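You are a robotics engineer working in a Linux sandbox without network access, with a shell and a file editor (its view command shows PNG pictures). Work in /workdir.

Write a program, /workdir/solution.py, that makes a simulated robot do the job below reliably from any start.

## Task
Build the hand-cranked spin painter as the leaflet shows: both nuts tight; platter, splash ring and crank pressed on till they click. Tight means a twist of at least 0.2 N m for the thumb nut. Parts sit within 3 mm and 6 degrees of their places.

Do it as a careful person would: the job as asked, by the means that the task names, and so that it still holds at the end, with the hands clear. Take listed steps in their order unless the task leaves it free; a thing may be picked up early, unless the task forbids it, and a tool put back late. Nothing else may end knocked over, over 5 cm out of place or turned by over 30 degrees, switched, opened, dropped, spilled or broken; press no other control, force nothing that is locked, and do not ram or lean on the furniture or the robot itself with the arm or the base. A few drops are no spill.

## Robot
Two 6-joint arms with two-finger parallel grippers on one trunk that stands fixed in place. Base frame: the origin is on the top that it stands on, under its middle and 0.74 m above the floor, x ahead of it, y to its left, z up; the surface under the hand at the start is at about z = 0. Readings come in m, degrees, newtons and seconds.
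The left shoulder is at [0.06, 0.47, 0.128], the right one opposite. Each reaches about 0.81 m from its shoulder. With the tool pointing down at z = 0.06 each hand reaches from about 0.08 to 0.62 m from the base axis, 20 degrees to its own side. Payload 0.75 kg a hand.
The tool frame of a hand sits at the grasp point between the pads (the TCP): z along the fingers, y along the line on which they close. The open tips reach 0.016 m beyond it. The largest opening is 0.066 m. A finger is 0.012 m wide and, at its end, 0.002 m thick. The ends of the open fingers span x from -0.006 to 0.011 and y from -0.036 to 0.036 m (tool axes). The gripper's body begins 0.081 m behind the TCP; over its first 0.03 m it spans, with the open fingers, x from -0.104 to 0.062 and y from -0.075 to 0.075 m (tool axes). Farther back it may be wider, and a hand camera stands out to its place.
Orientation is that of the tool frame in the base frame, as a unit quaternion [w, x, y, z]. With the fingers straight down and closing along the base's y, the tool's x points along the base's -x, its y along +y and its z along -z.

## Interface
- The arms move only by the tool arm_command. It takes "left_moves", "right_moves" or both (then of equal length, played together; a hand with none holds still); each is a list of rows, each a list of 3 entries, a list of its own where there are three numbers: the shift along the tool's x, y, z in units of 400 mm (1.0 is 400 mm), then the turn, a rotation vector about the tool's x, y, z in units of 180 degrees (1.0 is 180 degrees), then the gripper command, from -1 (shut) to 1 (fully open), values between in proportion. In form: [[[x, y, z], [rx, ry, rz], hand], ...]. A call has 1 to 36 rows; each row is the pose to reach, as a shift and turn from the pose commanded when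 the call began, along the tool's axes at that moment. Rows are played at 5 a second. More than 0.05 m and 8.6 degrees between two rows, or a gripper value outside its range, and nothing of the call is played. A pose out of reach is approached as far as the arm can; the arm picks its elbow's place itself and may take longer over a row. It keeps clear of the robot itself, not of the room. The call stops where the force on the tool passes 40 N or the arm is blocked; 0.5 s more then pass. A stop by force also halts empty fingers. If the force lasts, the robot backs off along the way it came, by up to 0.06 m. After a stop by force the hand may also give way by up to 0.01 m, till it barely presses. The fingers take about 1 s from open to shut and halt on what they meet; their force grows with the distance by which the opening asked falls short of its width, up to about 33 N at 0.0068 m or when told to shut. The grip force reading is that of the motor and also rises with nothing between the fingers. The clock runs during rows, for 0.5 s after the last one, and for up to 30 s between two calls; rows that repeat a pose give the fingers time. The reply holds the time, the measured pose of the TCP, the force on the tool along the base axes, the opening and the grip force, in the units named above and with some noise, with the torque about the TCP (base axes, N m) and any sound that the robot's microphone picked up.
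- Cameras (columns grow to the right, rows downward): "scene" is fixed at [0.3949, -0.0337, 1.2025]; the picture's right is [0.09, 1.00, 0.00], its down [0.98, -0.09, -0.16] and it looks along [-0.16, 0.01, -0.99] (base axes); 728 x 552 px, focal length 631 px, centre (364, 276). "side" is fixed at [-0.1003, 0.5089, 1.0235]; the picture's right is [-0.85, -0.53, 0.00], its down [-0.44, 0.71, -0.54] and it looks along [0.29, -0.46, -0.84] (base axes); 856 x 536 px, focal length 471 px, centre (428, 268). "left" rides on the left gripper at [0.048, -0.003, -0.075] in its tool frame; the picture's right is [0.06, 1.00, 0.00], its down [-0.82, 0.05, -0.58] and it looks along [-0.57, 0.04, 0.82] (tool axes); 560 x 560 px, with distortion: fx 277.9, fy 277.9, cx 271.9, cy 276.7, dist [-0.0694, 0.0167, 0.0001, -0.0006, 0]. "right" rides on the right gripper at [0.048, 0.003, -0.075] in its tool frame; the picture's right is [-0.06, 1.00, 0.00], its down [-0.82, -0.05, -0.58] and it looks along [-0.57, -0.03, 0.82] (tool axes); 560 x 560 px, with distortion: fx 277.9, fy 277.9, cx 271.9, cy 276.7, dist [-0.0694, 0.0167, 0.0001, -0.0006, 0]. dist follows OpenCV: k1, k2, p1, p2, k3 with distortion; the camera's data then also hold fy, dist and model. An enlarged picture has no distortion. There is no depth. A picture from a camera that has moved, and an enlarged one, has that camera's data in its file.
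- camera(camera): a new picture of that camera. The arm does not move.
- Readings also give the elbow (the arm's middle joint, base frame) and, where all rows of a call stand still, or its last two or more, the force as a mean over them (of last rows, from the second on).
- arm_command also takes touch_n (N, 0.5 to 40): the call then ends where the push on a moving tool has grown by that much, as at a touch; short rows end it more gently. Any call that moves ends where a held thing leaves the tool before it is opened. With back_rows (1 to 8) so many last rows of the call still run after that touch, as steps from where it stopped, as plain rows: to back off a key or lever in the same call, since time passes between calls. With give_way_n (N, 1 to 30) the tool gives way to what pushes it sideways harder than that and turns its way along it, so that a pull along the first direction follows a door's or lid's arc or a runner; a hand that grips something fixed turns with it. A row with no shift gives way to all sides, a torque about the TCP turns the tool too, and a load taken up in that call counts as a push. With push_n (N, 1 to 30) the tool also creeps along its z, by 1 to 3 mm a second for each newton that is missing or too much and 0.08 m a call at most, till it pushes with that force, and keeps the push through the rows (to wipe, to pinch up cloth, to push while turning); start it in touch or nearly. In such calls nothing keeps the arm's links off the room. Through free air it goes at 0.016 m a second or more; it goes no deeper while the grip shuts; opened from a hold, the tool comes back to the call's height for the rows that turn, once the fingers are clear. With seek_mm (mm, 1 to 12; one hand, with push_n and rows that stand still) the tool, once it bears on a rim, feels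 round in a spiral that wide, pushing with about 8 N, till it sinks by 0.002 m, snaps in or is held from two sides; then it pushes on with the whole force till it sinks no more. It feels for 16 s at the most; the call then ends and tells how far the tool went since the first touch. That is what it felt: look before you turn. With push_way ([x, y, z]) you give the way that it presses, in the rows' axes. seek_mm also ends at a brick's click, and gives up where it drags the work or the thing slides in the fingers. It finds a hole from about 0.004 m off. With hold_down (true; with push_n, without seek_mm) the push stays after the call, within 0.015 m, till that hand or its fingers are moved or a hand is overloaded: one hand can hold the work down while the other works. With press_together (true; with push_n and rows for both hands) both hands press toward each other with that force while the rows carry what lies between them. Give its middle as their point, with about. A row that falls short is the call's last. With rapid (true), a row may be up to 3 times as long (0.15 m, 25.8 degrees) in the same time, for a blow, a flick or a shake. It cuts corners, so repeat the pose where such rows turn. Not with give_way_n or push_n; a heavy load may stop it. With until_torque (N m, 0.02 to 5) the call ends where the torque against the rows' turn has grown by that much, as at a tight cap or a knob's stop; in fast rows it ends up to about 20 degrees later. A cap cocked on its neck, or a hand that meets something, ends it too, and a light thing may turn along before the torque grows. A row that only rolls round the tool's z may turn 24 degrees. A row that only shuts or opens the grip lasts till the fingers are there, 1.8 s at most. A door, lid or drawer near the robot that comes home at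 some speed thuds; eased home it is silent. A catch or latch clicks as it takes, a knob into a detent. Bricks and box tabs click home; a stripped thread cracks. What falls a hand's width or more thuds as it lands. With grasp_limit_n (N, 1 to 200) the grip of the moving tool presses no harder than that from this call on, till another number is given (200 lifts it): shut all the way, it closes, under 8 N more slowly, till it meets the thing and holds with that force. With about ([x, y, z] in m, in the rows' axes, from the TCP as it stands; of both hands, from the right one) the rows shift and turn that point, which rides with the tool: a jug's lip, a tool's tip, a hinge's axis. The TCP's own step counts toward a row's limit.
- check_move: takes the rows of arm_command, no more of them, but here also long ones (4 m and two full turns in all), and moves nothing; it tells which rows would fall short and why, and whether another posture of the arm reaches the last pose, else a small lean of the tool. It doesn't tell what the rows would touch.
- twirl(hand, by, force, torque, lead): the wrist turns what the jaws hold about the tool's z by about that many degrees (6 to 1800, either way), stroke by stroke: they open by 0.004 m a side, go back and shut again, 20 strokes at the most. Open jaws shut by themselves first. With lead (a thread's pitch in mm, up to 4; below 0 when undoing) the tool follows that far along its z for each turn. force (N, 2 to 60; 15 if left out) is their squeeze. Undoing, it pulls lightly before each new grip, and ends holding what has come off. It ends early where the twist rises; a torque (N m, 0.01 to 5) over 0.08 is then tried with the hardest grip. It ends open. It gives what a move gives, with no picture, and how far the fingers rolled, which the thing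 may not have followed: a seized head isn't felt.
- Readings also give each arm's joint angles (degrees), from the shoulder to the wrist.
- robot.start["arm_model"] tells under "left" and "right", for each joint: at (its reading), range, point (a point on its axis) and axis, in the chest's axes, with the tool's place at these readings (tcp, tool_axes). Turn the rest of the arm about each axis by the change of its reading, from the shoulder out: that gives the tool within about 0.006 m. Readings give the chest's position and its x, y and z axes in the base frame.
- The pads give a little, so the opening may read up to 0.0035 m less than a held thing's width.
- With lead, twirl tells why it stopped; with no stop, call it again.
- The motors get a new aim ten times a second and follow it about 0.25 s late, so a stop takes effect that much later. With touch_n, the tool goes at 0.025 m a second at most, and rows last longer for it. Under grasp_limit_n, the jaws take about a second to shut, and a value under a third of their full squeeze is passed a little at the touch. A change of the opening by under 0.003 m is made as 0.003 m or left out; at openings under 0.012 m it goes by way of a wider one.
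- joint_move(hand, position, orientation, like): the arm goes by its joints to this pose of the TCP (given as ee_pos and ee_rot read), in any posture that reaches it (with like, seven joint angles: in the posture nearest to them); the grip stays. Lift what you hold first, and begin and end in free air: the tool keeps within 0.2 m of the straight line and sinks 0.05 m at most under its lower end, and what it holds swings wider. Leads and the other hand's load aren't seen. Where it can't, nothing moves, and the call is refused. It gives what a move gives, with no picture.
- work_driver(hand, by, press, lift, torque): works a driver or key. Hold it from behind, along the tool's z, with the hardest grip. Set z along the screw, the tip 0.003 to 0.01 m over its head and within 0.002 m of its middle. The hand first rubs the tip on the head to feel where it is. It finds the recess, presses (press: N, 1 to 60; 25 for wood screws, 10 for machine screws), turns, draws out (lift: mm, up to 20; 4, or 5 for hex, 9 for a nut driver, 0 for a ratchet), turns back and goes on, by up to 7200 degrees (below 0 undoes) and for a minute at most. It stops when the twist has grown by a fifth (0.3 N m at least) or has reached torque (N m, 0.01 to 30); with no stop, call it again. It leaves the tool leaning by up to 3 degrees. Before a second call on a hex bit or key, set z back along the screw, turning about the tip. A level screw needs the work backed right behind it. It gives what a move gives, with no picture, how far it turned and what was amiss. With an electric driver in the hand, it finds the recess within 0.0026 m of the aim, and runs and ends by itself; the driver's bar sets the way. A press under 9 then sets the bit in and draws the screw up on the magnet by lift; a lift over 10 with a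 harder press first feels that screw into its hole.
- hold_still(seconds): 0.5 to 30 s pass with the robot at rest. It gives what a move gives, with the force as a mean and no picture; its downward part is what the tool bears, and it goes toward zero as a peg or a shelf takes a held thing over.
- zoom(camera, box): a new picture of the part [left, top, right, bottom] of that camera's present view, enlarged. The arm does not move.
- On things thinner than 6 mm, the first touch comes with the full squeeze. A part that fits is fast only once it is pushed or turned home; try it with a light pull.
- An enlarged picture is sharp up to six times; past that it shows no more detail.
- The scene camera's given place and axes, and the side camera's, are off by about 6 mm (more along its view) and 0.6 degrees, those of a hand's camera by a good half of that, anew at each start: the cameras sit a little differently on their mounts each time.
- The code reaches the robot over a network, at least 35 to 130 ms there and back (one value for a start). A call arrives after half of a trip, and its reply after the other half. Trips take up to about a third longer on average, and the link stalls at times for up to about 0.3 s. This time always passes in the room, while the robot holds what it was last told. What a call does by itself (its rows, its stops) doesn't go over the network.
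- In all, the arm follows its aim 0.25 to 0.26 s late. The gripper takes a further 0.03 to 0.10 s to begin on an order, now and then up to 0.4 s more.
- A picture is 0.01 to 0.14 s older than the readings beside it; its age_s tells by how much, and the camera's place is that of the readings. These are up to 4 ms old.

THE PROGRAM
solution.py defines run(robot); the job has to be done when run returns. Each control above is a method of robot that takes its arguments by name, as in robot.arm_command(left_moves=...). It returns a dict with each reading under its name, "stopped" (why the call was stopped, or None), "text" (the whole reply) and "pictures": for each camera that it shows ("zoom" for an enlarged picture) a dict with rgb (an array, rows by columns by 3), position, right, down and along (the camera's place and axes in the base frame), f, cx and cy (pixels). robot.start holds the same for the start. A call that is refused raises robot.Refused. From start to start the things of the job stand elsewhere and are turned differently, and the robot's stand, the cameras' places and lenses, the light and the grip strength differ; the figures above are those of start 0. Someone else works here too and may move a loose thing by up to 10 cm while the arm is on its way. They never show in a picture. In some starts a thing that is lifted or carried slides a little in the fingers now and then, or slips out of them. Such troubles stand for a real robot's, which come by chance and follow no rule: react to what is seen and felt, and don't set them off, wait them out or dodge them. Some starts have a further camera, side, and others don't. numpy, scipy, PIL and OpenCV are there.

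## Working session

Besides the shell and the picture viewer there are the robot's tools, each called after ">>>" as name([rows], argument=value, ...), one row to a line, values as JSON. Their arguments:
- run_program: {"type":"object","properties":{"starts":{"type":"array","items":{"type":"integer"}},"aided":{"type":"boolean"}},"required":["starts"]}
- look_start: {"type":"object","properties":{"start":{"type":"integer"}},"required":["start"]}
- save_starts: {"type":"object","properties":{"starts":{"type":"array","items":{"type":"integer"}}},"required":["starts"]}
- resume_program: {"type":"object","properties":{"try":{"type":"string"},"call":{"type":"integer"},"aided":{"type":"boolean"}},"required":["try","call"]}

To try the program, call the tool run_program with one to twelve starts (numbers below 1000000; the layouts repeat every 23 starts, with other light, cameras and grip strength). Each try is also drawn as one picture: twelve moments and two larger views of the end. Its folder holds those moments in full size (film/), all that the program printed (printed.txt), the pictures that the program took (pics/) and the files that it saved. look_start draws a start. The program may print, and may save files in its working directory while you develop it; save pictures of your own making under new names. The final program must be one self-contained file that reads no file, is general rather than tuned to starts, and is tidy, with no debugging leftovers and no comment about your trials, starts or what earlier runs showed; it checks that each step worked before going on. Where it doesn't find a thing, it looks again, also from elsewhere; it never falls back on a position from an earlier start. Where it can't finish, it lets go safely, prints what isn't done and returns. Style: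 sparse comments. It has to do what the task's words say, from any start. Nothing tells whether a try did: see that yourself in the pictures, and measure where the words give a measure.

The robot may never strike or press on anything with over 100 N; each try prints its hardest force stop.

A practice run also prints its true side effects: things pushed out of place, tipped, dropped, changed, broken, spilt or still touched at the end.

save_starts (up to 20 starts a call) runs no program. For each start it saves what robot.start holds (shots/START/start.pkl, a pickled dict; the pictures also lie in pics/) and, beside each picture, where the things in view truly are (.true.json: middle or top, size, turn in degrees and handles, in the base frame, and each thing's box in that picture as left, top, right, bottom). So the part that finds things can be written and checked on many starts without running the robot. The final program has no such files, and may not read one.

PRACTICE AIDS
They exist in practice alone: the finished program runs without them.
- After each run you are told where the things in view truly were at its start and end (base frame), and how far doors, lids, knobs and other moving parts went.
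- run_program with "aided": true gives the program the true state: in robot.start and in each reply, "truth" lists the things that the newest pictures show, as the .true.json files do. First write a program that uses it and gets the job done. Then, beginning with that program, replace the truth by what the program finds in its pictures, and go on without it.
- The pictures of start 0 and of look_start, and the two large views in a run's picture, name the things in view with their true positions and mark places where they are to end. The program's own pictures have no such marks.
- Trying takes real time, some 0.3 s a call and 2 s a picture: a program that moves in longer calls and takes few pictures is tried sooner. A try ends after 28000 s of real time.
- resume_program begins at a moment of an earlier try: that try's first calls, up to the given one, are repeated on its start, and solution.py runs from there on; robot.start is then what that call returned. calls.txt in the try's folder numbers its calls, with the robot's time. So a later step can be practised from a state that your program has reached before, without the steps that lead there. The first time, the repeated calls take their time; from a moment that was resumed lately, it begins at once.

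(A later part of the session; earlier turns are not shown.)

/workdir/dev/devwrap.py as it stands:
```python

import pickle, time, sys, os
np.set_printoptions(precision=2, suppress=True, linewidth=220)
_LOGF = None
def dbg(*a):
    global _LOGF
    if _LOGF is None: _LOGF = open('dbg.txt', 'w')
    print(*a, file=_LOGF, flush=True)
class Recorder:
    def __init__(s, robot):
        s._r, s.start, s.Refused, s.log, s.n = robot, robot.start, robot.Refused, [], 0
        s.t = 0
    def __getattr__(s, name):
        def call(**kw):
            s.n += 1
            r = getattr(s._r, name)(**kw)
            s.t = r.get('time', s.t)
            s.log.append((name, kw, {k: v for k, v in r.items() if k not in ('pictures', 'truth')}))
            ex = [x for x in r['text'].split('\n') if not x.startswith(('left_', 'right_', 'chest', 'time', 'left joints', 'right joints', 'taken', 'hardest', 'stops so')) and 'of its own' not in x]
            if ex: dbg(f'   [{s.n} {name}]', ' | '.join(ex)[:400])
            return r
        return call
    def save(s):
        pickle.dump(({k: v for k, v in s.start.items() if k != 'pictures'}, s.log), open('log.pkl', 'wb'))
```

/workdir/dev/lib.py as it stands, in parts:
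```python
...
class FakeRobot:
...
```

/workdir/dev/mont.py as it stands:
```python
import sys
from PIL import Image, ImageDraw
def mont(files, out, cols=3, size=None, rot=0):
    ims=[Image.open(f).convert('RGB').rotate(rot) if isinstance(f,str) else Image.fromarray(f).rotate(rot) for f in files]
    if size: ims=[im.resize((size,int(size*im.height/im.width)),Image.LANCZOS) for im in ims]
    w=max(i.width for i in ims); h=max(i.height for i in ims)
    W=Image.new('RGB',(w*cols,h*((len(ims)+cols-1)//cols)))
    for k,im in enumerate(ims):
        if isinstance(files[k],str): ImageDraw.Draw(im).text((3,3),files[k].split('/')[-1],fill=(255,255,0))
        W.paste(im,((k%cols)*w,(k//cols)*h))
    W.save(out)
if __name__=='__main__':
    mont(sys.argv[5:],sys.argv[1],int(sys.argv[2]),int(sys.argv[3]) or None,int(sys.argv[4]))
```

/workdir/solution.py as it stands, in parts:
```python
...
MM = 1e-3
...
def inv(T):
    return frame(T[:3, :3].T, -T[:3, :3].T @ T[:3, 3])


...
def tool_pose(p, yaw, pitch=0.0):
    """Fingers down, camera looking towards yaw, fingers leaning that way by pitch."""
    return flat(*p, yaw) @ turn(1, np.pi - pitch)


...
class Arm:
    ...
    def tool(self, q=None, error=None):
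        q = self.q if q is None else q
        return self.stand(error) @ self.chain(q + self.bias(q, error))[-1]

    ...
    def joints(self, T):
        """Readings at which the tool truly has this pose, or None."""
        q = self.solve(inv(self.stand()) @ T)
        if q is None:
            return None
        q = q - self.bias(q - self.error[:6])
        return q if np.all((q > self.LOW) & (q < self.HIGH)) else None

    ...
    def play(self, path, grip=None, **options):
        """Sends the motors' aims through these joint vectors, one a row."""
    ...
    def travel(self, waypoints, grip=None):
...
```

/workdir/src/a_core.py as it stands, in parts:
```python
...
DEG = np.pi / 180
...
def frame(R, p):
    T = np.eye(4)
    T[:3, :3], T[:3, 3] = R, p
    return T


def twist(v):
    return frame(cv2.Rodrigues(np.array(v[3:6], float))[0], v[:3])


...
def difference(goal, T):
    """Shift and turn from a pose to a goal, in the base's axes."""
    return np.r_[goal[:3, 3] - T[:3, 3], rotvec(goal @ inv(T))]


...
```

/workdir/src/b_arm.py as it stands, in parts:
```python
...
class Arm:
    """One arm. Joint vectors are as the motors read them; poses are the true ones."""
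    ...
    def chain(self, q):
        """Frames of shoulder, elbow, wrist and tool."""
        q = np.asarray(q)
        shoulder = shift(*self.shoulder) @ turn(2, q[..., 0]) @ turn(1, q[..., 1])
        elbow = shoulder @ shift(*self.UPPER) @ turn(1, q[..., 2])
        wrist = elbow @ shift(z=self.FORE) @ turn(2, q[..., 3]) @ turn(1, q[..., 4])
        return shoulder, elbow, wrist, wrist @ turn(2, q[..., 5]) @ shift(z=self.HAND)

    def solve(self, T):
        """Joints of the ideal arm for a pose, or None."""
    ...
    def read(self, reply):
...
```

```bash
cd /workdir; cat > dev/l2.py <<'E'
from lib import *
def series(run, side='right'):
    rb=FakeRobot(run); a=Arm(rb,side); cmd=None; out=[]
    for name,kw,r in rb.log:
        if name=='joint_move' and kw['hand']==side:
            w,x,y,z=kw['orientation']; cmd=frame(Rotation.from_quat([x,y,z,w]).as_matrix(),kw['position'])
        elif name=='arm_command' and side+'_moves' in kw:
            row=kw[side+'_moves'][-1]; cmd=cmd@twist([*np.array(row[0])*.4,*np.array(row[1])*np.pi])
        else: continue
        a.read(r); F=a.chain(a.q+a.PROBES)[-1]; J=np.array([difference(G,F[0]) for G in F[1:]]).T/1e-5
        out.append((a.solve(cmd)/DEG,a.q/DEG,J.T@np.r_[r[side+'_force'],r[side+'_ft_torque']],len(kw.get(side+'_moves',[0]))))
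    return map(np.array,zip(*out))
if __name__=='__main__':
    aim,q,tau,n=series(sys.argv[1]); e=aim-q
    m=(n[1:]==1)
    de,dt=np.diff(e,axis=0)[m],np.diff(tau,axis=0)[m]
    M=np.linalg.lstsq(de,dt,rcond=None)[0].T; print(M); print('rms',(de@M.T-dt).std(0), dt.std(0))
    for k in range(17,32): print(e[k],tau[k],(q[k]-q[k-1]))
E
cd dev; python3 l2.py ../runs/011_start1
```

```text
[[-0.42 -0.    0.21  0.15  0.3   0.24]
 [-0.07 -0.6  -1.51 -0.45 -1.07 -0.28]
 [-0.    0.83 -2.84 -1.02 -2.65 -0.25]
 [-0.2   0.01  0.07 -0.    0.11 -0.03]
 [ 0.03  0.89 -1.39 -0.48 -1.48 -0.06]
 [-0.01 -0.   -0.01 -0.07 -0.01 -0.13]]
rms [0.36 0.39 0.52 0.14 0.27 0.04] [0.38 0.69 1.   0.15 0.77 0.05]
[ 0.3  -0.3  -0.49  0.   -0.11  0.01] [-0.16 -0.54  0.26 -0.03  0.38  0.06] [-0.    0.66  0.01  0.1   0.32  0.  ]
[ 0.18 -0.45 -0.07  0.23 -0.23 -0.35] [-0.06 -0.88 -1.07  0.17 -0.32  0.08] [ 0.24  0.15  1.96 -0.22 -2.95 -0.2 ]
[ 0.18 -0.18 -0.3   0.13 -0.01 -0.25] [ 0.19 -0.61 -0.75  0.1  -0.19  0.01] [ 0.    0.23  0.23  0.1  -0.29 -0.1 ]
[ 0.17 -0.32 -0.25  0.12 -0.1  -0.15] [ 0.17 -0.87 -0.37  0.09  0.19  0.03] [ 0.02  0.14 -0.04  0.01 -0.   -0.1 ]
[-0.23 -1.54 -0.31  0.11 -0.34 -0.15] [ 0.09  0.47 -0.12  0.1  -0.35  0.08] [-0.07 -0.01  0.05  0.01  0.24  0.  ]
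[-0.17 -0.09 -0.39  0.13  0.19 -0.05] [ 0.21 -0.97 -0.79  0.19 -0.07  0.05] [-0.07  0.14  0.09 -0.03 -0.63 -0.1 ]
[ 0.23 -0.49 -0.42  0.12 -0.21 -0.05] [ 0.08 -0.23  0.8  -0.01  0.61  0.01] [0.03 0.69 0.02 0.01 0.42 0.  ]
[ 0.26 -1.72 -0.43  0.12 -0.43 -0.05] [-0.23  0.52 -0.61 -0.1  -0.6  -0.04] [ 0.02 -0.11  0.01  0.01  0.32  0.  ]
[ 0.19 -1.55 -0.4   0.03 -0.2  -0.15] [-0.17  0.62 -1.09 -0.03 -0.98  0.  ] [ 0.07 -0.36 -0.03  0.09 -0.54  0.1 ]
[ 0.2  -1.71  0.17  0.12 -0.47 -0.15] [-0.33  0.13 -1.8   0.05 -1.21  0.01] [-0.01 -0.38  1.03 -0.1  -1.51  0.  ]
[ 0.2  -0.29 -0.28  0.03  0.    0.25] [ 0.24 -0.97 -0.64  0.16 -0.03  0.03] [ 0.    0.13  0.45  0.1  -0.48 -0.4 ]
[ 0.21 -0.42 -0.32  0.13 -0.21  0.5 ] [-0.27 -0.67 -0.16 -0.08  0.22 -0.03] [-0.01  0.22  0.03 -0.11 -0.39  0.  ]
[ 0.23 -0.5  -0.33  0.2  -0.06  0.11] [-0.04 -0.53  0.11 -0.02  0.26  0.  ] [ 0.1   0.17  0.01 -0.06  0.02  0.7 ]
[ 0.   -0.19 -0.29 -0.34 -0.06  0.46] [-0.22 -1.17 -0.77 -0.24  0.03 -0.03] [ 11.91   4.59 -13.53 -23.54  14.08 106.6 ]
[ 0.32 -0.31 -0.09 -0.26 -0.3   0.12] [ 0.16 -0.91 -0.71 -0.09 -0.04  0.  ] [ 0.03  0.44  1.24 -0.08 -1.49  0.6 ]
```

```bash
cd /workdir; cat > dev/e10.py <<'E'
def run(robot):
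    robot = Recorder(robot)
    arm = Arm(robot, 'right'); L = Arm(robot, 'left'); L.travel([L.joints(tool_pose((0.36, 0.45, 0.24), 0))])
    T = tool_pose((0.3, -0.05, 0.15), 60 * DEG); q = arm.joints(T); arm.travel([q]); arm.play([arm.aim] * 3)
    for j, amp in ((1, 0.4), (2, 0.4), (4, 0.2), (0, 0.15)):
        a0, q0 = arm.aim.copy(), arm.q.copy(); dbg('joint', j + 1, (a0 - q0) / DEG)
        for k in [1, 2, 3, 4, 4, 3, 2, 1, 0, -1, -2, -3, -4, -4, -3, -2, -1, 0, 4, 4, 0, 0, -4, -4, 0]:
            a = a0.copy(); a[j] += k * amp * DEG; arm.play([a]); dbg('  %.2f' % (k * amp), (arm.q - q0) / DEG, np.array(arm.reply['right_joint angles']))
    robot.save()
E
cat src/*.py dev/devwrap.py dev/e10.py > solution.py
```

```text
(no output)
```

>>> run_program(starts=[1])

```text
start 1: the program ran to its end; ended at 90 s after 105 calls; force stops 0; side effects: none; picture: runs/012_start1/film.png
truly, at the start (base frame, m): spinner base middle [0.304, 0.041, 0.038], turned -91.0 degrees; axle collar middle [0.163, -0.239, 0.004], turned 23.0 degrees; axle collar middle [0.256, -0.245, 0.004], turned -104.0 degrees; axle collar middle [0.105, -0.321, 0.004], turned 96.0 degrees; large gear middle [0.373, -0.226, 0.026], turned -90.0 degrees; medium gear middle [0.446, -0.415, 0.013], turned 97.0 degrees; small gear middle [0.221, -0.163, 0.03], turned 21.0 degrees; bridge plate middle [0.411, 0.012, 0.02], turned -89.0 degrees; long spacer middle [0.126, -0.062, 0.018], turned 134.0 degrees; washer middle [0.492, 0.01, 0.014], turned -86.0 degrees; long spacer middle [0.28, -0.475, 0.018], turned 134.0 degrees; washer middle [0.496, -0.041, 0.014], turned -86.0 degrees; splash tub middle [0.272, 0.311, 0.028], turned -90.0 degrees; small blank canvas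 middle [0.142, 0.104, 0.009], turned 60.0 degrees; thumb nut middle [0.48, 0.084, 0.007], turned -100.0 degrees; thumb nut middle [0.162, 0.036, 0.007], turned -52.0 degrees
truly, at the end (base frame, m): spinner base middle [0.304, 0.041, 0.038], turned -91.0 degrees; axle collar middle [0.163, -0.239, 0.004], turned 23.0 degrees; axle collar middle [0.256, -0.245, 0.004], turned -104.0 degrees; axle collar middle [0.105, -0.321, 0.004], turned 96.0 degrees; large gear middle [0.373, -0.226, 0.026], turned -90.0 degrees; medium gear middle [0.446, -0.415, 0.013], turned 97.0 degrees; small gear middle [0.221, -0.163, 0.03], turned 21.0 degrees; bridge plate middle [0.411, 0.012, 0.02], turned -89.0 degrees; long spacer middle [0.126, -0.062, 0.018], turned 134.0 degrees; washer middle [0.492, 0.01, 0.014], turned -86.0 degrees; long spacer middle [0.28, -0.475, 0.018], turned 134.0 degrees; washer middle [0.496, -0.041, 0.014], turned -86.0 degrees; splash tub middle [0.272, 0.311, 0.028], turned -90.0 degrees; small blank canvas middle [0.142, 0.104, 0.009], turned 60.0 degrees; thumb nut middle [0.48, 0.084, 0.007], turned -100.0 degrees; thumb nut middle [0.162, 0.036, 0.007], turned -52.0 degrees
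```

```bash
cd /workdir; cut -c1-46 runs/012_start1/dbg.txt > /tmp/a; split -l 26 /tmp/a /tmp/x_; paste /tmp/x_a?
```

```text
joint 2 [-0.25 -1.68 -0.4   0.01  0.11  0.01]	joint 3 [-0.09 -0.36 -0.76  0.09 -0.07  0.21]	joint 5 [-0.02 -0.6  -0.2   0.12  0.02  0.21]	joint 1 [ 0.   -0.63 -0.98 -0.01  0.45  0.21]
  0.40 [-0.01 -0.02  0.11 -0.01 -0.04  0.  ] [	  0.40 [-0.02  0.1   0.13  0.09 -0.17  0.  ] [	  0.20 [ 0.02 -0.02  0.51  0.01 -0.08  0.  ] [	  0.15 [-0.   -0.03  0.05 -0.   -0.03  0.  ] [
  0.80 [-0.02 -0.04  0.12  0.09  0.28 -0.1 ] [	  0.80 [-0.02  0.13  0.53  0.09 -0.19  0.  ] [	  0.40 [ 0.01 -0.02  0.54  0.15 -0.06  0.  ] [	  0.30 [ 0.01 -0.02  0.06  0.    0.08  0.  ] [
  1.20 [-0.08 -0.03  0.12  0.11  0.08 -0.1 ] [	  1.20 [-0.05  0.15  0.72  0.18 -0.11  0.  ] [	  0.60 [ 0.01 -0.01  0.52  0.15  0.42  0.  ] [	  0.45 [ 0.16 -0.02  0.11 -0.02  0.12  0.2 ] [
  1.60 [-0.1   0.27  0.1   0.1   0.17 -0.1 ] [	  1.60 [-0.06  0.14  1.25  0.18 -0.07  0.  ] [	  0.80 [ 0.01 -0.02  0.6   0.15  0.41  0.  ] [	  0.60 [ 0.37 -0.02  0.13 -0.11  0.03  0.3 ] [
  1.60 [-0.11  0.28  0.1   0.1   0.16 -0.1 ] [	  1.60 [-0.06  0.15  1.27  0.18 -0.07  0.  ] [	  0.80 [ 0.01 -0.02  0.62  0.15  0.42  0.  ] [	  0.60 [ 0.38 -0.01  0.14 -0.11  0.04  0.3 ] [
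  1.20 [-0.12  0.27  0.13 -0.01  0.19 -0.1 ] [	  1.20 [-0.06  0.13  1.32  0.18 -0.01  0.  ] [	  0.60 [0.01 0.01 0.59 0.15 0.49 0.  ] [60.  2	  0.45 [ 0.38 -0.01  0.14 -0.11  0.04  0.3 ] [
  0.80 [-0.14  0.26  0.1  -0.02  0.37 -0.1 ] [	  0.80 [-0.07  0.16  0.96  0.17  0.11  0.  ] [	  0.40 [-0.01  0.    0.6   0.14  0.4   0.  ] [	  0.30 [ 0.41 -0.02  0.12  0.1   0.02  0.2 ] [
  0.40 [-0.16  0.25  0.11  0.02  0.19 -0.1 ] [	  0.40 [-0.03  0.15  0.92  0.09 -0.12  0.  ] [	  0.20 [-0.02 -0.01  0.62  0.13  0.23  0.  ] [	  0.15 [ 0.31 -0.02  0.13  0.2   0.03  0.1 ] [
  0.00 [-0.14  0.08  0.1   0.02  0.06 -0.1 ] [	  0.00 [-0.05  0.13  0.62  0.08 -0.1   0.  ] [	  0.00 [-0.01 -0.01  0.62  0.14 -0.08  0.  ] [	  0.00 [ 0.32 -0.02  0.12  0.01  0.53  0.1 ] [
  -0.40 [-0.14 -0.38  0.15  0.02  0.05 -0.1 ] 	  -0.40 [-0.03  0.16 -0.22  0.09  0.13  0.  ] 	  -0.20 [-0.01 -0.03  0.66  0.14 -0.12  0.  ] 	  -0.15 [ 0.27 -0.01 -0.   -0.01  0.6   0.1 ] 
  -0.80 [-0.12 -0.74  0.18  0.03  0.05 -0.2 ] 	  -0.80 [-0.03  0.16 -0.24  0.09 -0.28  0.  ] 	  -0.40 [ 0.01 -0.02  0.66  0.04 -0.32  0.  ] 	  -0.30 [ 0.1  -0.03 -0.01  0.    0.61  0.1 ] 
  -1.20 [-0.13 -1.14  0.19  0.03  0.16 -0.2 ] 	  -1.20 [-0.04  0.2  -0.67  0.08 -0.13  0.  ] 	  -0.60 [ 0.01 -0.02  0.66  0.04 -0.32  0.  ] 	  -0.45 [-0.14  0.02 -0.04 -0.02  0.55  0.1 ] 
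  -1.60 [-0.15 -1.29  0.21  0.12  0.3  -0.2 ] 	  -1.60 [-0.02  0.15 -0.96  0.09 -0.1   0.  ] 	  -0.80 [ 0.01  0.04  0.67  0.04 -1.14  0.  ] 	  -0.60 [-0.22  0.02 -0.08 -0.01  0.61  0.1 ] 
  -1.60 [-0.15 -1.31  0.2   0.12  0.31 -0.2 ] 	  -1.60 [-0.02  0.17 -1.03  0.09 -0.07  0.  ] 	  -0.80 [ 0.01  0.05  0.68  0.04 -1.14  0.  ] 	  -0.60 [-0.23 -0.   -0.05 -0.01  0.54  0.1 ] 
  -1.20 [-0.15 -1.33  0.16  0.12 -0.07 -0.2 ] 	  -1.20 [-0.03  0.23 -1.08  0.09 -0.3   0.  ] 	  -0.60 [-0.   -0.    0.81  0.24 -1.09  0.  ] 	  -0.45 [-0.24  0.01 -0.07 -0.02  0.52  0.1 ] 
  -0.80 [-0.17 -1.36  0.28  0.11 -0.14 -0.2 ] 	  -0.80 [-0.06  0.24 -1.06  0.28 -0.29  0.  ] 	  -0.40 [-0.    0.01  0.85  0.24 -0.96  0.  ] 	  -0.30 [-0.24  0.01 -0.07 -0.02  0.52  0.1 ] 
  -0.40 [-0.17 -1.37  0.3  -0.09  0.18 -0.2 ] 	  -0.40 [-0.06  0.19 -0.49 -0.03 -0.38  0.  ] 	  -0.20 [ 0.02 -0.01  0.9   0.05 -0.89  0.  ] 	  -0.15 [-0.25  0.02 -0.1  -0.02  0.49  0.1 ] 
  0.00 [-0.17 -1.35  0.28  0.01 -0.04 -0.2 ] [	  0.00 [-0.05  0.23 -0.07  0.08 -0.09  0.  ] [	  0.00 [-0.02 -0.03  0.92  0.23 -0.57  0.  ] [	  0.00 [-0.19  0.01 -0.07 -0.1   0.42  0.2 ] [
  1.60 [-0.16 -0.1   0.35  0.02 -0.14 -0.2 ] [	  1.60 [-0.07  0.22  1.37  0.11 -0.24  0.  ] [	  0.80 [-0.01 -0.    0.91  0.24  0.21  0.  ] [	  0.60 [ 0.42  0.01 -0.06 -0.09  0.33  0.3 ] [
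  1.60 [-0.16 -0.09  0.4   0.02 -0.21 -0.2 ] [	  1.60 [-0.07  0.22  1.4   0.11 -0.21  0.  ] [	  0.80 [-0.01  0.01  0.92  0.24  0.21  0.  ] [	  0.60 [ 0.45  0.03 -0.08 -0.12  0.36  0.3 ] [
  0.00 [-0.17 -0.11  0.42  0.01  0.02 -0.2 ] [	  0.00 [-0.07  0.19  0.77  0.11 -0.14  0.  ] [	  0.00 [-0.02  0.    0.92  0.23  0.22  0.  ] [	  0.00 [ 0.33  0.06 -0.13 -0.09  0.3   0.2 ] [
  0.00 [-0.17 -0.11  0.37  0.01  0.18 -0.2 ] [	  0.00 [-0.07  0.2   0.6   0.11 -0.1   0.  ] [	  0.00 [-0.03  0.    0.9   0.23  0.2   0.  ] [	  0.00 [ 0.3   0.05 -0.12 -0.1   0.31  0.2 ] [
  -1.60 [-0.15 -1.55  0.38  0.02  0.16 -0.2 ] 	  -1.60 [-0.07  0.2  -1.19 -0.03  0.11  0.  ] 	  -0.80 [-0.   -0.    0.84  0.24 -0.64  0.  ] 	  -0.60 [-0.35  0.01 -0.06 -0.12  0.13  0.1 ] 
  -1.60 [-0.16 -1.68  0.38  0.02  0.07 -0.2 ] 	  -1.60 [-0.05  0.22 -1.21 -0.02 -0.12  0.  ] 	  -0.80 [ 0.    0.    0.83  0.24 -0.67  0.  ] 	  -0.60 [-0.36  0.02 -0.05 -0.13  0.13  0.1 ] 
  0.00 [-0.16 -1.32  0.36 -0.08  0.18 -0.2 ] [	  0.00 [-0.07  0.24 -0.55 -0.03 -0.08  0.  ] [	  0.00 [-0.02  0.02  0.78  0.13 -0.43  0.  ] [	  0.00 [-0.32  0.03 -0.11 -0.01  0.53  0.2 ] [
```

```bash
cd /workdir; cat > dev/e11.py <<'E'
def run(robot):
    robot = Recorder(robot)
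    arm = Arm(robot, 'right'); L = Arm(robot, 'left'); L.travel([L.joints(tool_pose((0.36, 0.45, 0.24), 0))])
    T = tool_pose((0.3, -0.05, 0.15), 60 * DEG); q = arm.joints(T); arm.travel([q]); arm.play([arm.aim] * 3)
    for name, f in (('zero', lambda k: [0, 0, 0]), ('tiny', lambda k: [0, 0.01 * (-1) ** k, 0]), ('y', lambda k: [0, 0.15, 0]), ('x', lambda k: [0.15, 0, 0]), ('x1', lambda k: [0.8, 0, 0]), ('z', lambda k: [0, 0, 1.2])):
        T0, q0 = arm.tool(), arm.q.copy(); dbg(name)
        for k in range(24):
            r = arm.read(robot.arm_command(right_moves=[[[v / 400 for v in f(k)], [0, 0, 0], 1.0]]))
            dbg(((inv(T0) @ arm.tool())[:3, 3] / MM).round(1), (arm.q - q0)[[0, 1, 2, 4]] / DEG)
    robot.save()
E
cat src/*.py dev/devwrap.py dev/e11.py > solution.py
```

```text
(no output)
```

>>> run_program(starts=[1])

```text
start 1: the program ran to its end; ended at 126 s after 149 calls; force stops 0; side effects: none; picture: runs/013_start1/film.png
truly, at the start (base frame, m): spinner base middle [0.304, 0.041, 0.038], turned -91.0 degrees; axle collar middle [0.163, -0.239, 0.004], turned 23.0 degrees; axle collar middle [0.256, -0.245, 0.004], turned -104.0 degrees; axle collar middle [0.105, -0.321, 0.004], turned 96.0 degrees; large gear middle [0.373, -0.226, 0.026], turned -90.0 degrees; medium gear middle [0.446, -0.415, 0.013], turned 97.0 degrees; small gear middle [0.221, -0.163, 0.03], turned 21.0 degrees; bridge plate middle [0.411, 0.012, 0.02], turned -89.0 degrees; long spacer middle [0.126, -0.062, 0.018], turned 134.0 degrees; washer middle [0.492, 0.01, 0.014], turned -86.0 degrees; long spacer middle [0.28, -0.475, 0.018], turned 134.0 degrees; washer middle [0.496, -0.041, 0.014], turned -86.0 degrees; splash tub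 middle [0.272, 0.311, 0.028], turned -90.0 degrees; small blank canvas middle [0.142, 0.104, 0.009], turned 60.0 degrees; thumb nut middle [0.48, 0.084, 0.007], turned -100.0 degrees; thumb nut middle [0.162, 0.036, 0.007], turned -52.0 degrees
truly, at the end (base frame, m): spinner base middle [0.304, 0.041, 0.038], turned -91.0 degrees; axle collar middle [0.163, -0.239, 0.004], turned 23.0 degrees; axle collar middle [0.256, -0.245, 0.004], turned -104.0 degrees; axle collar middle [0.105, -0.321, 0.004], turned 96.0 degrees; large gear middle [0.373, -0.226, 0.026], turned -90.0 degrees; medium gear middle [0.446, -0.415, 0.013], turned 97.0 degrees; small gear middle [0.221, -0.163, 0.03], turned 21.0 degrees; bridge plate middle [0.411, 0.012, 0.02], turned -89.0 degrees; long spacer middle [0.126, -0.062, 0.018], turned 134.0 degrees; washer middle [0.492, 0.01, 0.014], turned -86.0 degrees; long spacer middle [0.28, -0.475, 0.018], turned 134.0 degrees; washer middle [0.496, -0.041, 0.014], turned -86.0 degrees; splash tub middle [0.272, 0.311, 0.028], turned -90.0 degrees; small blank canvas middle [0.142, 0.104, 0.009], turned 60.0 degrees; thumb nut middle [0.48, 0.084, 0.007], turned -100.0 degrees; thumb nut middle [0.162, 0.036, 0.007], turned -52.0 degrees
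```

```bash
cd /workdir; rm /tmp/x_*; awk '{printf "%-46s\n",$0}' runs/013_start1/dbg.txt > /tmp/a; split -l 25 /tmp/a /tmp/x_; paste -d' ' /tmp/x_a[abc];  paste -d' ' /tmp/x_a[def]
```

```text
zero                                           tiny                                           y                                             
[ 0.1 -0.  -0.1] [-0.   -0.03  0.03 -0.01]     [0. 0. 0.] [0. 0. 0. 0.]                       [0. 0. 0.] [0. 0. 0. 0.]                      
[ 0.2 -0.1 -0.1] [-0.01 -0.04  0.04  0.  ]     [-0.  -0.1 -0.1] [-0.01 -0.01 -0.01 -0.  ]     [ 0.1 -0.  -0.1] [-0.   -0.02  0.01  0.01]    
[ 0.2 -0.1 -0.2] [-0.01 -0.07  0.08 -0.03]     [-0.  -0.1 -0.2] [-0.01 -0.02 -0.01 -0.  ]     [ 0.  -0.1 -0.2] [-0.01 -0.02 -0.    0.01]    
[ 0.3 -0.1 -0.3] [-0.01 -0.09  0.08 -0.02]     [ 0.  -0.1 -0.2] [-0.01 -0.02 -0.    0.01]     [-0.  -0.1 -0.2] [-0.01 -0.02 -0.01 -0.  ]    
[ 0.5 -0.3 -0.4] [-0.05 -0.11  0.11  0.01]     [ 0.  -0.1 -0.3] [-0.01 -0.03 -0.01  0.01]     [ 0.1 -0.1 -0.3] [-0.01 -0.01 -0.04  0.07]    
[ 0.5 -0.3 -0.5] [-0.05 -0.12  0.1   0.02]     [-0.  -0.  -0.3] [ 0.   -0.03 -0.01  0.01]     [ 0.  -0.1 -0.4] [-0.01  0.01 -0.09  0.11]    
[ 0.6 -0.4 -0.6] [-0.05 -0.16  0.13  0.01]     [-0.  -0.  -0.3] [ 0.   -0.03 -0.01  0.01]     [-0.  -0.2 -0.5] [-0.02  0.   -0.1   0.1 ]    
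[ 0.7 -0.4 -0.6] [-0.06 -0.16  0.14  0.02]     [ 0.1 -0.  -0.4] [-0.   -0.04 -0.    0.02]     [-0.  -0.2 -0.5] [ 0.01  0.   -0.1   0.1 ]    
[ 0.7 -0.4 -0.7] [-0.06 -0.17  0.14  0.02]     [ 0.1 -0.  -0.4] [-0.   -0.09  0.06 -0.04]     [-0.  -0.2 -0.5] [ 0.01  0.   -0.1   0.1 ]    
[ 0.8 -0.5 -0.8] [-0.06 -0.19  0.15  0.03]     [ 0.1 -0.1 -0.5] [-0.01 -0.09  0.05 -0.05]     [ 0.1 -0.2 -0.6] [ 0.02 -0.02 -0.08  0.12]    
[ 0.8 -0.5 -0.9] [-0.06 -0.22  0.18 -0.  ]     [ 0.1 -0.2 -0.5] [-0.03 -0.09  0.05 -0.05]     [ 0.1 -0.2 -0.7] [ 0.02 -0.03 -0.09  0.12]    
[ 0.8 -0.6 -0.9] [-0.07 -0.22  0.19  0.  ]     [ 0.1 -0.2 -0.6] [-0.03 -0.1   0.05 -0.04]     [ 0.  -0.1 -0.7] [ 0.02 -0.02 -0.1   0.11]    
[ 0.6 -0.6 -0.9] [-0.07 -0.21  0.16 -0.03]     [ 0.1 -0.2 -0.7] [-0.04 -0.12  0.05 -0.03]     [ 0.  -0.1 -0.8] [ 0.02 -0.03 -0.1   0.12]    
[ 0.7 -0.6 -1. ] [-0.08 -0.24  0.19 -0.04]     [ 0.1 -0.2 -0.7] [-0.04 -0.12  0.05 -0.03]     [-0.   0.1 -1. ] [ 0.05 -0.05 -0.12  0.11]    
[ 0.7 -0.6 -1. ] [-0.08 -0.24  0.19 -0.04]     [ 0.1 -0.2 -0.8] [-0.04 -0.13  0.05 -0.03]     [-0.   0.1 -1. ] [ 0.05 -0.05 -0.12  0.11]    
[ 0.8 -0.7 -1.1] [-0.08 -0.26  0.2  -0.02]     [ 0.1 -0.2 -0.8] [-0.04 -0.13  0.05 -0.03]     [-0.   0.1 -1. ] [ 0.05 -0.05 -0.12  0.11]    
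[ 0.8 -0.7 -1.2] [-0.08 -0.27  0.2  -0.02]     [ 0.1 -0.3 -0.8] [-0.04 -0.12  0.05 -0.03]     [-0.   0.2 -1. ] [ 0.06 -0.05 -0.11  0.12]    
[ 0.9 -0.7 -1.3] [-0.09 -0.28  0.2  -0.01]     [ 0.1 -0.4 -0.8] [-0.05 -0.12  0.04 -0.04]     [-0.   0.2 -1.1] [ 0.06 -0.06 -0.11  0.12]    
[ 0.8 -0.8 -1.3] [-0.1  -0.28  0.2  -0.01]     [ 0.1 -0.4 -0.9] [-0.06 -0.13  0.05 -0.03]     [-0.   0.2 -1.1] [ 0.06 -0.06 -0.11  0.12]    
[ 0.8 -0.8 -1.4] [-0.1  -0.29  0.19 -0.01]     [ 0.1 -0.4 -0.9] [-0.06 -0.13  0.05 -0.03]     [-0.   0.3 -1.1] [ 0.07 -0.06 -0.12  0.11]    
[ 1.  -0.9 -1.7] [-0.11 -0.33  0.2   0.02]     [ 0.1 -0.4 -1. ] [-0.06 -0.14  0.04 -0.03]     [-0.   0.3 -1.1] [ 0.07 -0.06 -0.12  0.11]    
[ 1.  -0.9 -1.7] [-0.11 -0.34  0.23 -0.01]     [ 0.2 -0.4 -1. ] [-0.06 -0.16  0.07 -0.05]     [-0.   0.3 -1.1] [ 0.07 -0.06 -0.12  0.11]    
[ 1.  -0.9 -1.8] [-0.11 -0.35  0.22 -0.  ]     [ 0.2 -0.4 -1.1] [-0.06 -0.17  0.06 -0.05]     [ 0.   0.4 -1.1] [ 0.1  -0.06 -0.11  0.12]    
[ 1.1 -1.  -1.9] [-0.11 -0.37  0.23  0.01]     [ 0.2 -0.4 -1.1] [-0.06 -0.17  0.06 -0.05]     [ 0.   0.4 -1.1] [ 0.1  -0.06 -0.11  0.12]    
x                                              x1                                             z                                             
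[ 0.  -0.  -0.1] [-0.   -0.03  0.02 -0.02]     [0.8 0.1 1.8] [ 0.01 -0.    0.35 -0.16]        [-0.2 -0.   0.7] [-0.   -0.09  0.27 -0.38]    
[ 0.  -0.  -0.1] [-0.   -0.03  0.02 -0.02]     [1.4 0.3 2.8] [ 0.03  0.    0.53 -0.18]        [-0.4  0.1  1.5] [ 0.01 -0.08  0.41 -0.61]    
[ 0.1  0.1 -0.1] [ 0.01 -0.03  0.03 -0.01]     [2.4 0.2 4.3] [ 0.02 -0.03  0.88 -0.3 ]        [-0.6  0.1  1.5] [ 0.01 -0.11  0.46 -0.73]    
[ 0.1  0.1 -0.1] [ 0.01 -0.03  0.03 -0.01]     [3.3 0.1 3.9] [ 0.01 -0.23  1.13 -0.36]        [ 0.2 -0.1  3.5] [-0.01 -0.13  0.87 -1.01]    
[ 0.1  0.1 -0.1] [ 0.01 -0.03  0.03 -0.01]     [4.  0.1 4. ] [ 0.01 -0.43  1.46 -0.54]        [-0.  -0.1  4.1] [-0.01 -0.15  1.03 -1.25]    
[ 0.1  0.1 -0.1] [ 0.01 -0.03  0.03 -0.01]     [4.8 0.4 4. ] [ 0.04 -0.61  1.75 -0.65]        [-0.2 -0.   4.2] [-0.   -0.18  1.09 -1.37]    
[ 0.   0.2 -0.2] [ 0.02 -0.04  0.02 -0.02]     [5.4 0.3 4.1] [ 0.05 -0.75  1.98 -0.79]        [0.  0.2 5.6] [ 0.02 -0.15  1.31 -1.57]       
[ 0.   0.2 -0.2] [ 0.02 -0.04  0.02 -0.02]     [6.3 0.4 4.2] [ 0.06 -0.93  2.3  -0.88]        [0.1 0.2 6.4] [ 0.01 -0.17  1.5  -1.77]       
[ 0.   0.2 -0.2] [ 0.02 -0.04  0.02 -0.02]     [7.1 0.6 4.3] [ 0.07 -1.13  2.63 -1.07]        [-0.   0.   7.2] [-0.   -0.19  1.68 -2.03]    
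[ 0.2 -0.  -0.1] [-0.   -0.07  0.08 -0.03]     [7.7 0.4 4.5] [ 0.05 -1.23  2.83 -1.15]        [-0.1  0.2  8.2] [ 0.01 -0.2   1.89 -2.31]    
[ 0.2 -0.  -0.1] [-0.   -0.07  0.08 -0.03]     [8.7 0.3 4.7] [ 0.04 -1.43  3.19 -1.29]        [-0.2  0.1  8.7] [ 0.01 -0.21  2.   -2.49]    
[ 0.3  0.1 -0.1] [ 0.01 -0.07  0.09 -0.02]     [9.5 0.3 4.4] [ 0.04 -1.62  3.43 -1.37]        [ 0.   0.1 10. ] [ 0.01 -0.19  2.22 -2.69]    
[ 0.4  0.  -0.1] [ 0.   -0.07  0.1  -0.01]     [10.   0.3  4.4] [ 0.04 -1.75  3.63 -1.45]     [ 0.2  0.  10.8] [-0.   -0.21  2.41 -2.88]    
[ 0.4  0.1 -0. ] [ 0.01 -0.07  0.11 -0.01]     [11.   0.6  4.1] [ 0.08 -1.97  3.93 -1.54]     [ 0.3  0.  11.6] [-0.01 -0.23  2.6  -3.09]    
[ 0.4  0.1 -0. ] [ 0.01 -0.07  0.11 -0.01]     [11.8  0.5  4.4] [ 0.07 -2.12  4.22 -1.67]     [ 0.5 -0.1 12.6] [-0.01 -0.24  2.81 -3.27]    
[ 0.6  0.1 -0. ] [ 0.01 -0.1   0.16 -0.03]     [12.4  0.6  4.3] [ 0.07 -2.24  4.38 -1.69]     [ 0.3 -0.  12.7] [-0.01 -0.26  2.86 -3.4 ]    
[0.5 0.1 0. ] [ 0.01 -0.12  0.2  -0.09]        [13.5  0.5  3.8] [ 0.06 -2.47  4.65 -1.72]     [-0.2  0.1 13.1] [ 0.   -0.24  2.9  -3.58]    
[0.5 0.1 0. ] [ 0.01 -0.12  0.2  -0.09]        [14.3  0.4  3.5] [ 0.05 -2.69  4.96 -1.86]     [ 0.5  0.  14.6] [-0.01 -0.24  3.2  -3.78]    
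[ 0.6  0.2 -0. ] [ 0.02 -0.15  0.23 -0.1 ]     [14.9  0.4  3.3] [ 0.06 -2.81  5.11 -1.89]     [-0.5 -0.  14.6] [-0.01 -0.22  3.17 -4.01]    
[ 0.7  0.2 -0. ] [ 0.02 -0.15  0.24 -0.09]     [15.8  0.7  3.9] [ 0.08 -2.97  5.47 -2.06]     [-0.3  0.2 15.8] [ 0.01 -0.23  3.41 -4.28]    
[0.5 0.3 0.1] [ 0.03 -0.13  0.22 -0.12]        [16.3  0.6  3.7] [ 0.07 -3.08  5.62 -2.09]     [-0.1 -0.  17. ] [-0.02 -0.26  3.7  -4.57]    
[0.6 0.2 0.1] [ 0.02 -0.14  0.23 -0.1 ]        [18.   0.7  3. ] [ 0.08 -3.44  6.03 -2.15]     [-0.1  0.2 17.9] [ 0.01 -0.21  3.8  -4.7 ]    
[0.7 0.3 0.1] [ 0.03 -0.16  0.28 -0.14]        [18.5  0.5  3.5] [ 0.07 -3.53  6.28 -2.3 ]     [ 0.2  0.2 19.1] [ 0.01 -0.25  4.09 -4.98]    
[0.8 0.3 0.2] [ 0.03 -0.16  0.29 -0.13]        [19.3  0.5  3.2] [ 0.07 -3.67  6.44 -2.28]     [ 0.3  0.2 19.3] [ 0.01 -0.24  4.11 -4.97]    
```

```bash
cd /workdir; cat > dev/e11.py <<'E'
def run(robot):
    robot = Recorder(robot)
    arm = Arm(robot, 'right'); L = Arm(robot, 'left'); L.travel([L.joints(tool_pose((0.36, 0.45, 0.24), 0))])
    T = tool_pose((0.3, -0.05, 0.15), 60 * DEG); q = arm.joints(T); arm.travel([q]); arm.play([arm.aim] * 3)
    for name, j, d in (('J5', 4, 0.08), ('J6', 5, 0.08), ('J1', 0, 0.05), ('J1b', 0, -0.15), ('J2', 1, 0.15), ('J5b', 4, -0.2)):
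        T0, q0 = arm.tool(), arm.q.copy(); dbg(name)
        for k in range(24):
            a = arm.aim.copy(); a[j] += d * DEG; arm.play([a])
            dbg((arm.q - q0) / DEG)
    robot.save()
E
cat src/*.py dev/devwrap.py dev/e11.py > solution.py
```

```text
(no output)
```

>>> run_program(starts=[1])

```text
start 1: the program ran to its end; ended at 126 s after 149 calls; force stops 0; side effects: none; picture: runs/014_start1/film.png
truly, at the start (base frame, m): spinner base middle [0.304, 0.041, 0.038], turned -91.0 degrees; axle collar middle [0.163, -0.239, 0.004], turned 23.0 degrees; axle collar middle [0.256, -0.245, 0.004], turned -104.0 degrees; axle collar middle [0.105, -0.321, 0.004], turned 96.0 degrees; large gear middle [0.373, -0.226, 0.026], turned -90.0 degrees; medium gear middle [0.446, -0.415, 0.013], turned 97.0 degrees; small gear middle [0.221, -0.163, 0.03], turned 21.0 degrees; bridge plate middle [0.411, 0.012, 0.02], turned -89.0 degrees; long spacer middle [0.126, -0.062, 0.018], turned 134.0 degrees; washer middle [0.492, 0.01, 0.014], turned -86.0 degrees; long spacer middle [0.28, -0.475, 0.018], turned 134.0 degrees; washer middle [0.496, -0.041, 0.014], turned -86.0 degrees; splash tub middle [0.272, 0.311, 0.028], turned -90.0 degrees; small blank canvas middle [0.142, 0.104, 0.009], turned 60.0 degrees; thumb nut middle [0.48, 0.084, 0.007], turned -100.0 degrees; thumb nut middle [0.162, 0.036, 0.007], turned -52.0 degrees
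truly, at the end (base frame, m): spinner base middle [0.304, 0.041, 0.038], turned -91.0 degrees; axle collar middle [0.163, -0.239, 0.004], turned 23.0 degrees; axle collar middle [0.256, -0.245, 0.004], turned -104.0 degrees; axle collar middle [0.105, -0.321, 0.004], turned 96.0 degrees; large gear middle [0.373, -0.226, 0.026], turned -90.0 degrees; medium gear middle [0.446, -0.415, 0.013], turned 97.0 degrees; small gear middle [0.221, -0.163, 0.03], turned 21.0 degrees; bridge plate middle [0.411, 0.012, 0.02], turned -89.0 degrees; long spacer middle [0.126, -0.062, 0.018], turned 134.0 degrees; washer middle [0.492, 0.01, 0.014], turned -86.0 degrees; long spacer middle [0.28, -0.475, 0.018], turned 134.0 degrees; washer middle [0.496, -0.041, 0.014], turned -86.0 degrees; splash tub middle [0.272, 0.311, 0.028], turned -90.0 degrees; small blank canvas middle [0.142, 0.104, 0.009], turned 60.0 degrees; thumb nut middle [0.48, 0.084, 0.007], turned -100.0 degrees; thumb nut middle [0.162, 0.036, 0.007], turned -52.0 degrees
```

```bash
cd /workdir; rm /tmp/x_*; awk '{printf "%-40s\n",$0}' runs/014_start1/dbg.txt > /tmp/a; split -l 25 /tmp/a /tmp/x_; paste -d' ' /tmp/x_a[abc];  paste -d' ' /tmp/x_a[def]
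```

```text
J5                                       J6                                       J1                                      
[-0.   -0.03  0.03 -0.   -0.01  0.  ]    [-0.   -0.02  0.01 -0.    0.01  0.  ]    [-0.   -0.02  0.01 -0.    0.01  0.  ]   
[-0.01 -0.06  0.08 -0.   -0.04  0.  ]    [-0.01 -0.06  0.05 -0.    0.27  0.1 ]    [-0.   -0.04  0.05 -0.   -0.02  0.  ]   
[ 0.   -0.15  0.31  0.   -0.02  0.  ]    [-0.01 -0.07  0.04 -0.    0.27  0.1 ]    [-0.   -0.04  0.05 -0.   -0.02  0.1 ]   
[-0.   -0.16  0.31 -0.   -0.01  0.  ]    [-0.04 -0.09  0.06  0.03  0.24  0.1 ]    [-0.   -0.05  0.04 -0.   -0.02  0.1 ]   
[-0.03 -0.18  0.31  0.03  0.7   0.  ]    [-0.04 -0.08 -0.    0.02  0.27  0.1 ]    [-0.   -0.06  0.06 -0.   -0.11  0.2 ]   
[-0.   -0.19  0.29 -0.06  0.69  0.  ]    [-0.04 -0.09 -0.01  0.02  0.27  0.1 ]    [-0.   -0.06  0.06 -0.   -0.11  0.2 ]   
[-0.01 -0.2   0.28 -0.06  0.68  0.  ]    [-0.07 -0.06 -0.05  0.01  0.32  0.1 ]    [ 0.   -0.06  0.06  0.   -0.1   0.3 ]   
[-0.02 -0.21  0.26 -0.06  0.67  0.  ]    [-0.07 -0.07 -0.06  0.01  0.32  0.1 ]    [ 0.   -0.06  0.06  0.   -0.1   0.3 ]   
[-0.04 -0.22  0.3  -0.07  0.61  0.  ]    [-0.05 -0.09 -0.09  0.02  0.1   0.6 ]    [ 0.01 -0.06  0.07  0.01 -0.09  0.3 ]   
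[-0.04 -0.25  0.33 -0.08  0.6   0.  ]    [-0.06 -0.1  -0.05  0.02 -0.06  0.7 ]    [ 0.19 -0.09  0.09 -0.01 -0.06  0.3 ]   
[-0.04 -0.27  0.27 -0.08  0.96  0.  ]    [-0.06 -0.1  -0.05  0.02 -0.06  0.7 ]    [ 0.19 -0.09  0.09 -0.01 -0.06  0.3 ]   
[-0.04 -0.28  0.27 -0.08  0.97  0.  ]    [-0.06 -0.13 -0.    0.02 -0.09  0.7 ]    [ 0.19 -0.11  0.12 -0.   -0.08  0.3 ]   
[-0.06 -0.29  0.27 -0.08  0.97  0.  ]    [-0.07 -0.14 -0.01  0.01  0.01  0.9 ]    [ 0.2  -0.11  0.12  0.   -0.08  0.3 ]   
[-0.06 -0.3   0.27 -0.08  0.97  0.  ]    [-0.07 -0.14 -0.    0.01  0.02  1.  ]    [ 0.37 -0.13  0.11 -0.01 -0.08  0.3 ]   
[-0.06 -0.31  0.26 -0.08  0.98  0.  ]    [-0.07 -0.15 -0.    0.01  0.02  1.  ]    [ 0.38 -0.13  0.11 -0.01 -0.07  0.3 ]   
[-0.06 -0.33  0.27 -0.08  0.99  0.  ]    [-0.08 -0.15 -0.01  0.01  0.02  1.  ]    [ 0.39 -0.13  0.11 -0.   -0.08  0.3 ]   
[-0.04 -0.33  0.29 -0.17  1.31  0.  ]    [-0.05 -0.15 -0.02 -0.08  0.11  1.2 ]    [ 0.41 -0.13  0.12  0.   -0.07  0.3 ]   
[-0.04 -0.34  0.28 -0.18  1.35  0.  ]    [-0.05 -0.16 -0.02 -0.08  0.12  1.2 ]    [ 0.58 -0.11  0.11 -0.01 -0.09  0.4 ]   
[-0.04 -0.35  0.28 -0.18  1.36  0.  ]    [-0.05 -0.16 -0.04 -0.08  0.13  1.2 ]    [ 0.58 -0.12  0.1  -0.01 -0.08  0.4 ]   
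[-0.04 -0.36  0.28 -0.18  1.36  0.  ]    [-0.09 -0.18 -0.01 -0.1   0.16  1.2 ]    [ 0.61 -0.13  0.11  0.   -0.08  0.4 ]   
[-0.06 -0.35  0.28  0.12  1.86 -0.1 ]    [-0.09 -0.16 -0.02 -0.09  0.35  1.4 ]    [ 0.7  -0.14  0.14 -0.1  -0.05  0.4 ]   
[-0.07 -0.36  0.27  0.11  1.85 -0.1 ]    [-0.08 -0.17 -0.03 -0.09  0.34  1.4 ]    [ 0.76 -0.14  0.13 -0.12 -0.05  0.4 ]   
[-0.07 -0.37  0.27  0.11  1.86 -0.1 ]    [-0.08 -0.17 -0.04 -0.09  0.03  1.6 ]    [ 0.76 -0.13  0.1  -0.11  0.01  0.4 ]   
[-0.08 -0.36  0.26  0.11  1.85 -0.1 ]    [-0.08 -0.17 -0.04 -0.09  0.03  1.6 ]    [ 0.82 -0.12  0.1  -0.09  0.01  0.4 ]   
J1b                                      J2                                       J5b                                     
[0. 0. 0. 0. 0. 0.]                      [-0.01  0.    0.01 -0.   -0.19  0.  ]    [ 0.02  0.28 -0.08  0.01 -0.07  0.  ]   
[ 0.01 -0.01  0.    0.    0.01  0.  ]    [-0.02  0.02  0.13 -0.01 -0.38  0.  ]    [ 0.02  0.3  -0.09  0.01 -0.09  0.  ]   
[ 0.01 -0.04 -0.02  0.2   0.21  0.  ]    [-0.01  0.02  0.26 -0.01 -0.56  0.  ]    [ 0.01  0.42 -0.17  0.01 -0.19  0.  ]   
[-0.05 -0.05 -0.02  0.18  0.21 -0.1 ]    [-0.09  0.01  0.31  0.2  -0.49  0.  ]    [ 0.02  0.44 -0.18  0.01 -0.8   0.  ]   
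[-0.14 -0.04 -0.06  0.18  0.28 -0.1 ]    [-0.1   0.22  0.31 -0.1   0.    0.1 ]    [ 0.02  0.46 -0.19  0.01 -0.82  0.  ]   
[-0.36 -0.02 -0.05  0.18  0.27 -0.1 ]    [-0.12  0.21  0.31 -0.11 -0.2   0.1 ]    [ 0.02  0.45 -0.19  0.01 -0.82  0.  ]   
[-0.46 -0.04 -0.09  0.18  0.33 -0.1 ]    [-0.1   0.25  0.29 -0.1  -0.33  0.1 ]    [ 0.01  0.48 -0.27  0.01 -1.36  0.  ]   
[-0.69 -0.01 -0.11  0.16  0.3  -0.1 ]    [-0.11  0.35  0.29 -0.1  -0.44  0.1 ]    [ 0.02  0.46 -0.24  0.01 -1.53  0.  ]   
[-0.74 -0.02 -0.1   0.08  0.31 -0.1 ]    [-0.13  0.56  0.3  -0.11 -0.13  0.1 ]    [ 0.02  0.47 -0.24  0.01 -1.54 -0.1 ]   
[-0.91 -0.02 -0.13  0.1   0.29 -0.1 ]    [-0.13  0.58  0.32 -0.11 -0.32  0.1 ]    [ 0.01  0.49 -0.26  0.01 -1.66 -0.1 ]   
[-1.03 -0.03 -0.12  0.09  0.3  -0.1 ]    [-0.14  0.84  0.33 -0.02 -0.3   0.1 ]    [-0.01  0.47 -0.27 -0.   -2.36 -0.1 ]   
[-1.16 -0.04 -0.14  0.07  0.29 -0.1 ]    [-0.16  1.02  0.3  -0.03 -0.21  0.1 ]    [-0.01  0.47 -0.26 -0.01 -2.45 -0.1 ]   
[-1.29 -0.04 -0.12  0.06  0.31 -0.1 ]    [-0.17  1.03  0.31 -0.03 -0.41  0.1 ]    [-0.01  0.47 -0.26 -0.01 -2.45 -0.1 ]   
[-1.37 -0.04 -0.15  0.07  0.28 -0.1 ]    [-0.14  1.28  0.31 -0.02 -0.34  0.1 ]    [-0.01  0.49 -0.25 -0.   -2.65 -0.1 ]   
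[-1.5  -0.04 -0.16  0.1   0.27 -0.1 ]    [-0.17  1.31  0.29  0.01 -0.31  0.1 ]    [-0.    0.49 -0.26 -0.   -2.66 -0.1 ]   
[-1.71 -0.02 -0.15  0.1   0.27 -0.1 ]    [-0.18  1.33  0.32  0.01 -0.5   0.1 ]    [-0.    0.49 -0.26 -0.   -2.76 -0.1 ]   
[-1.82 -0.04 -0.14  0.09  0.28 -0.1 ]    [-0.17  1.73  0.33  0.01 -0.4   0.1 ]    [ 0.01  0.53 -0.26  0.   -3.58 -0.1 ]   
[-2.05 -0.05 -0.15  0.08  0.28 -0.1 ]    [-0.18  1.74  0.34  0.01 -0.49  0.1 ]    [ 0.01  0.51 -0.24  0.   -3.55 -0.1 ]   
[-2.15 -0.03 -0.16  0.08  0.27 -0.1 ]    [-0.2   2.04  0.36  0.1  -0.37  0.1 ]    [ 0.01  0.51 -0.24  0.   -3.55 -0.1 ]   
[-2.26 -0.04 -0.14  0.08  0.29 -0.1 ]    [-0.19  2.17  0.31 -0.19 -0.13  0.1 ]    [ 0.01  0.53 -0.26  0.   -3.68 -0.1 ]   
[-2.46 -0.04 -0.16  0.08  0.28 -0.1 ]    [-0.19  2.38  0.31 -0.19 -0.13  0.1 ]    [-0.02  0.53 -0.25 -0.01 -4.47 -0.1 ]   
[-2.58 -0.04 -0.13  0.07  0.3  -0.1 ]    [-0.19  2.34  0.34 -0.2  -0.38  0.1 ]    [-0.02  0.54 -0.25 -0.01 -4.47 -0.1 ]   
[-2.77 -0.08 -0.15  0.07  0.3  -0.1 ]    [-0.22  2.74  0.32 -0.21  0.    0.1 ]    [-0.02  0.54 -0.26 -0.01 -4.39 -0.1 ]   
[-2.93 -0.07 -0.15  0.09  0.29 -0.1 ]    [-0.22  2.75  0.31 -0.21 -0.02  0.1 ]    [-0.03  0.54 -0.33 -0.01 -4.26 -0.1 ]   
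```

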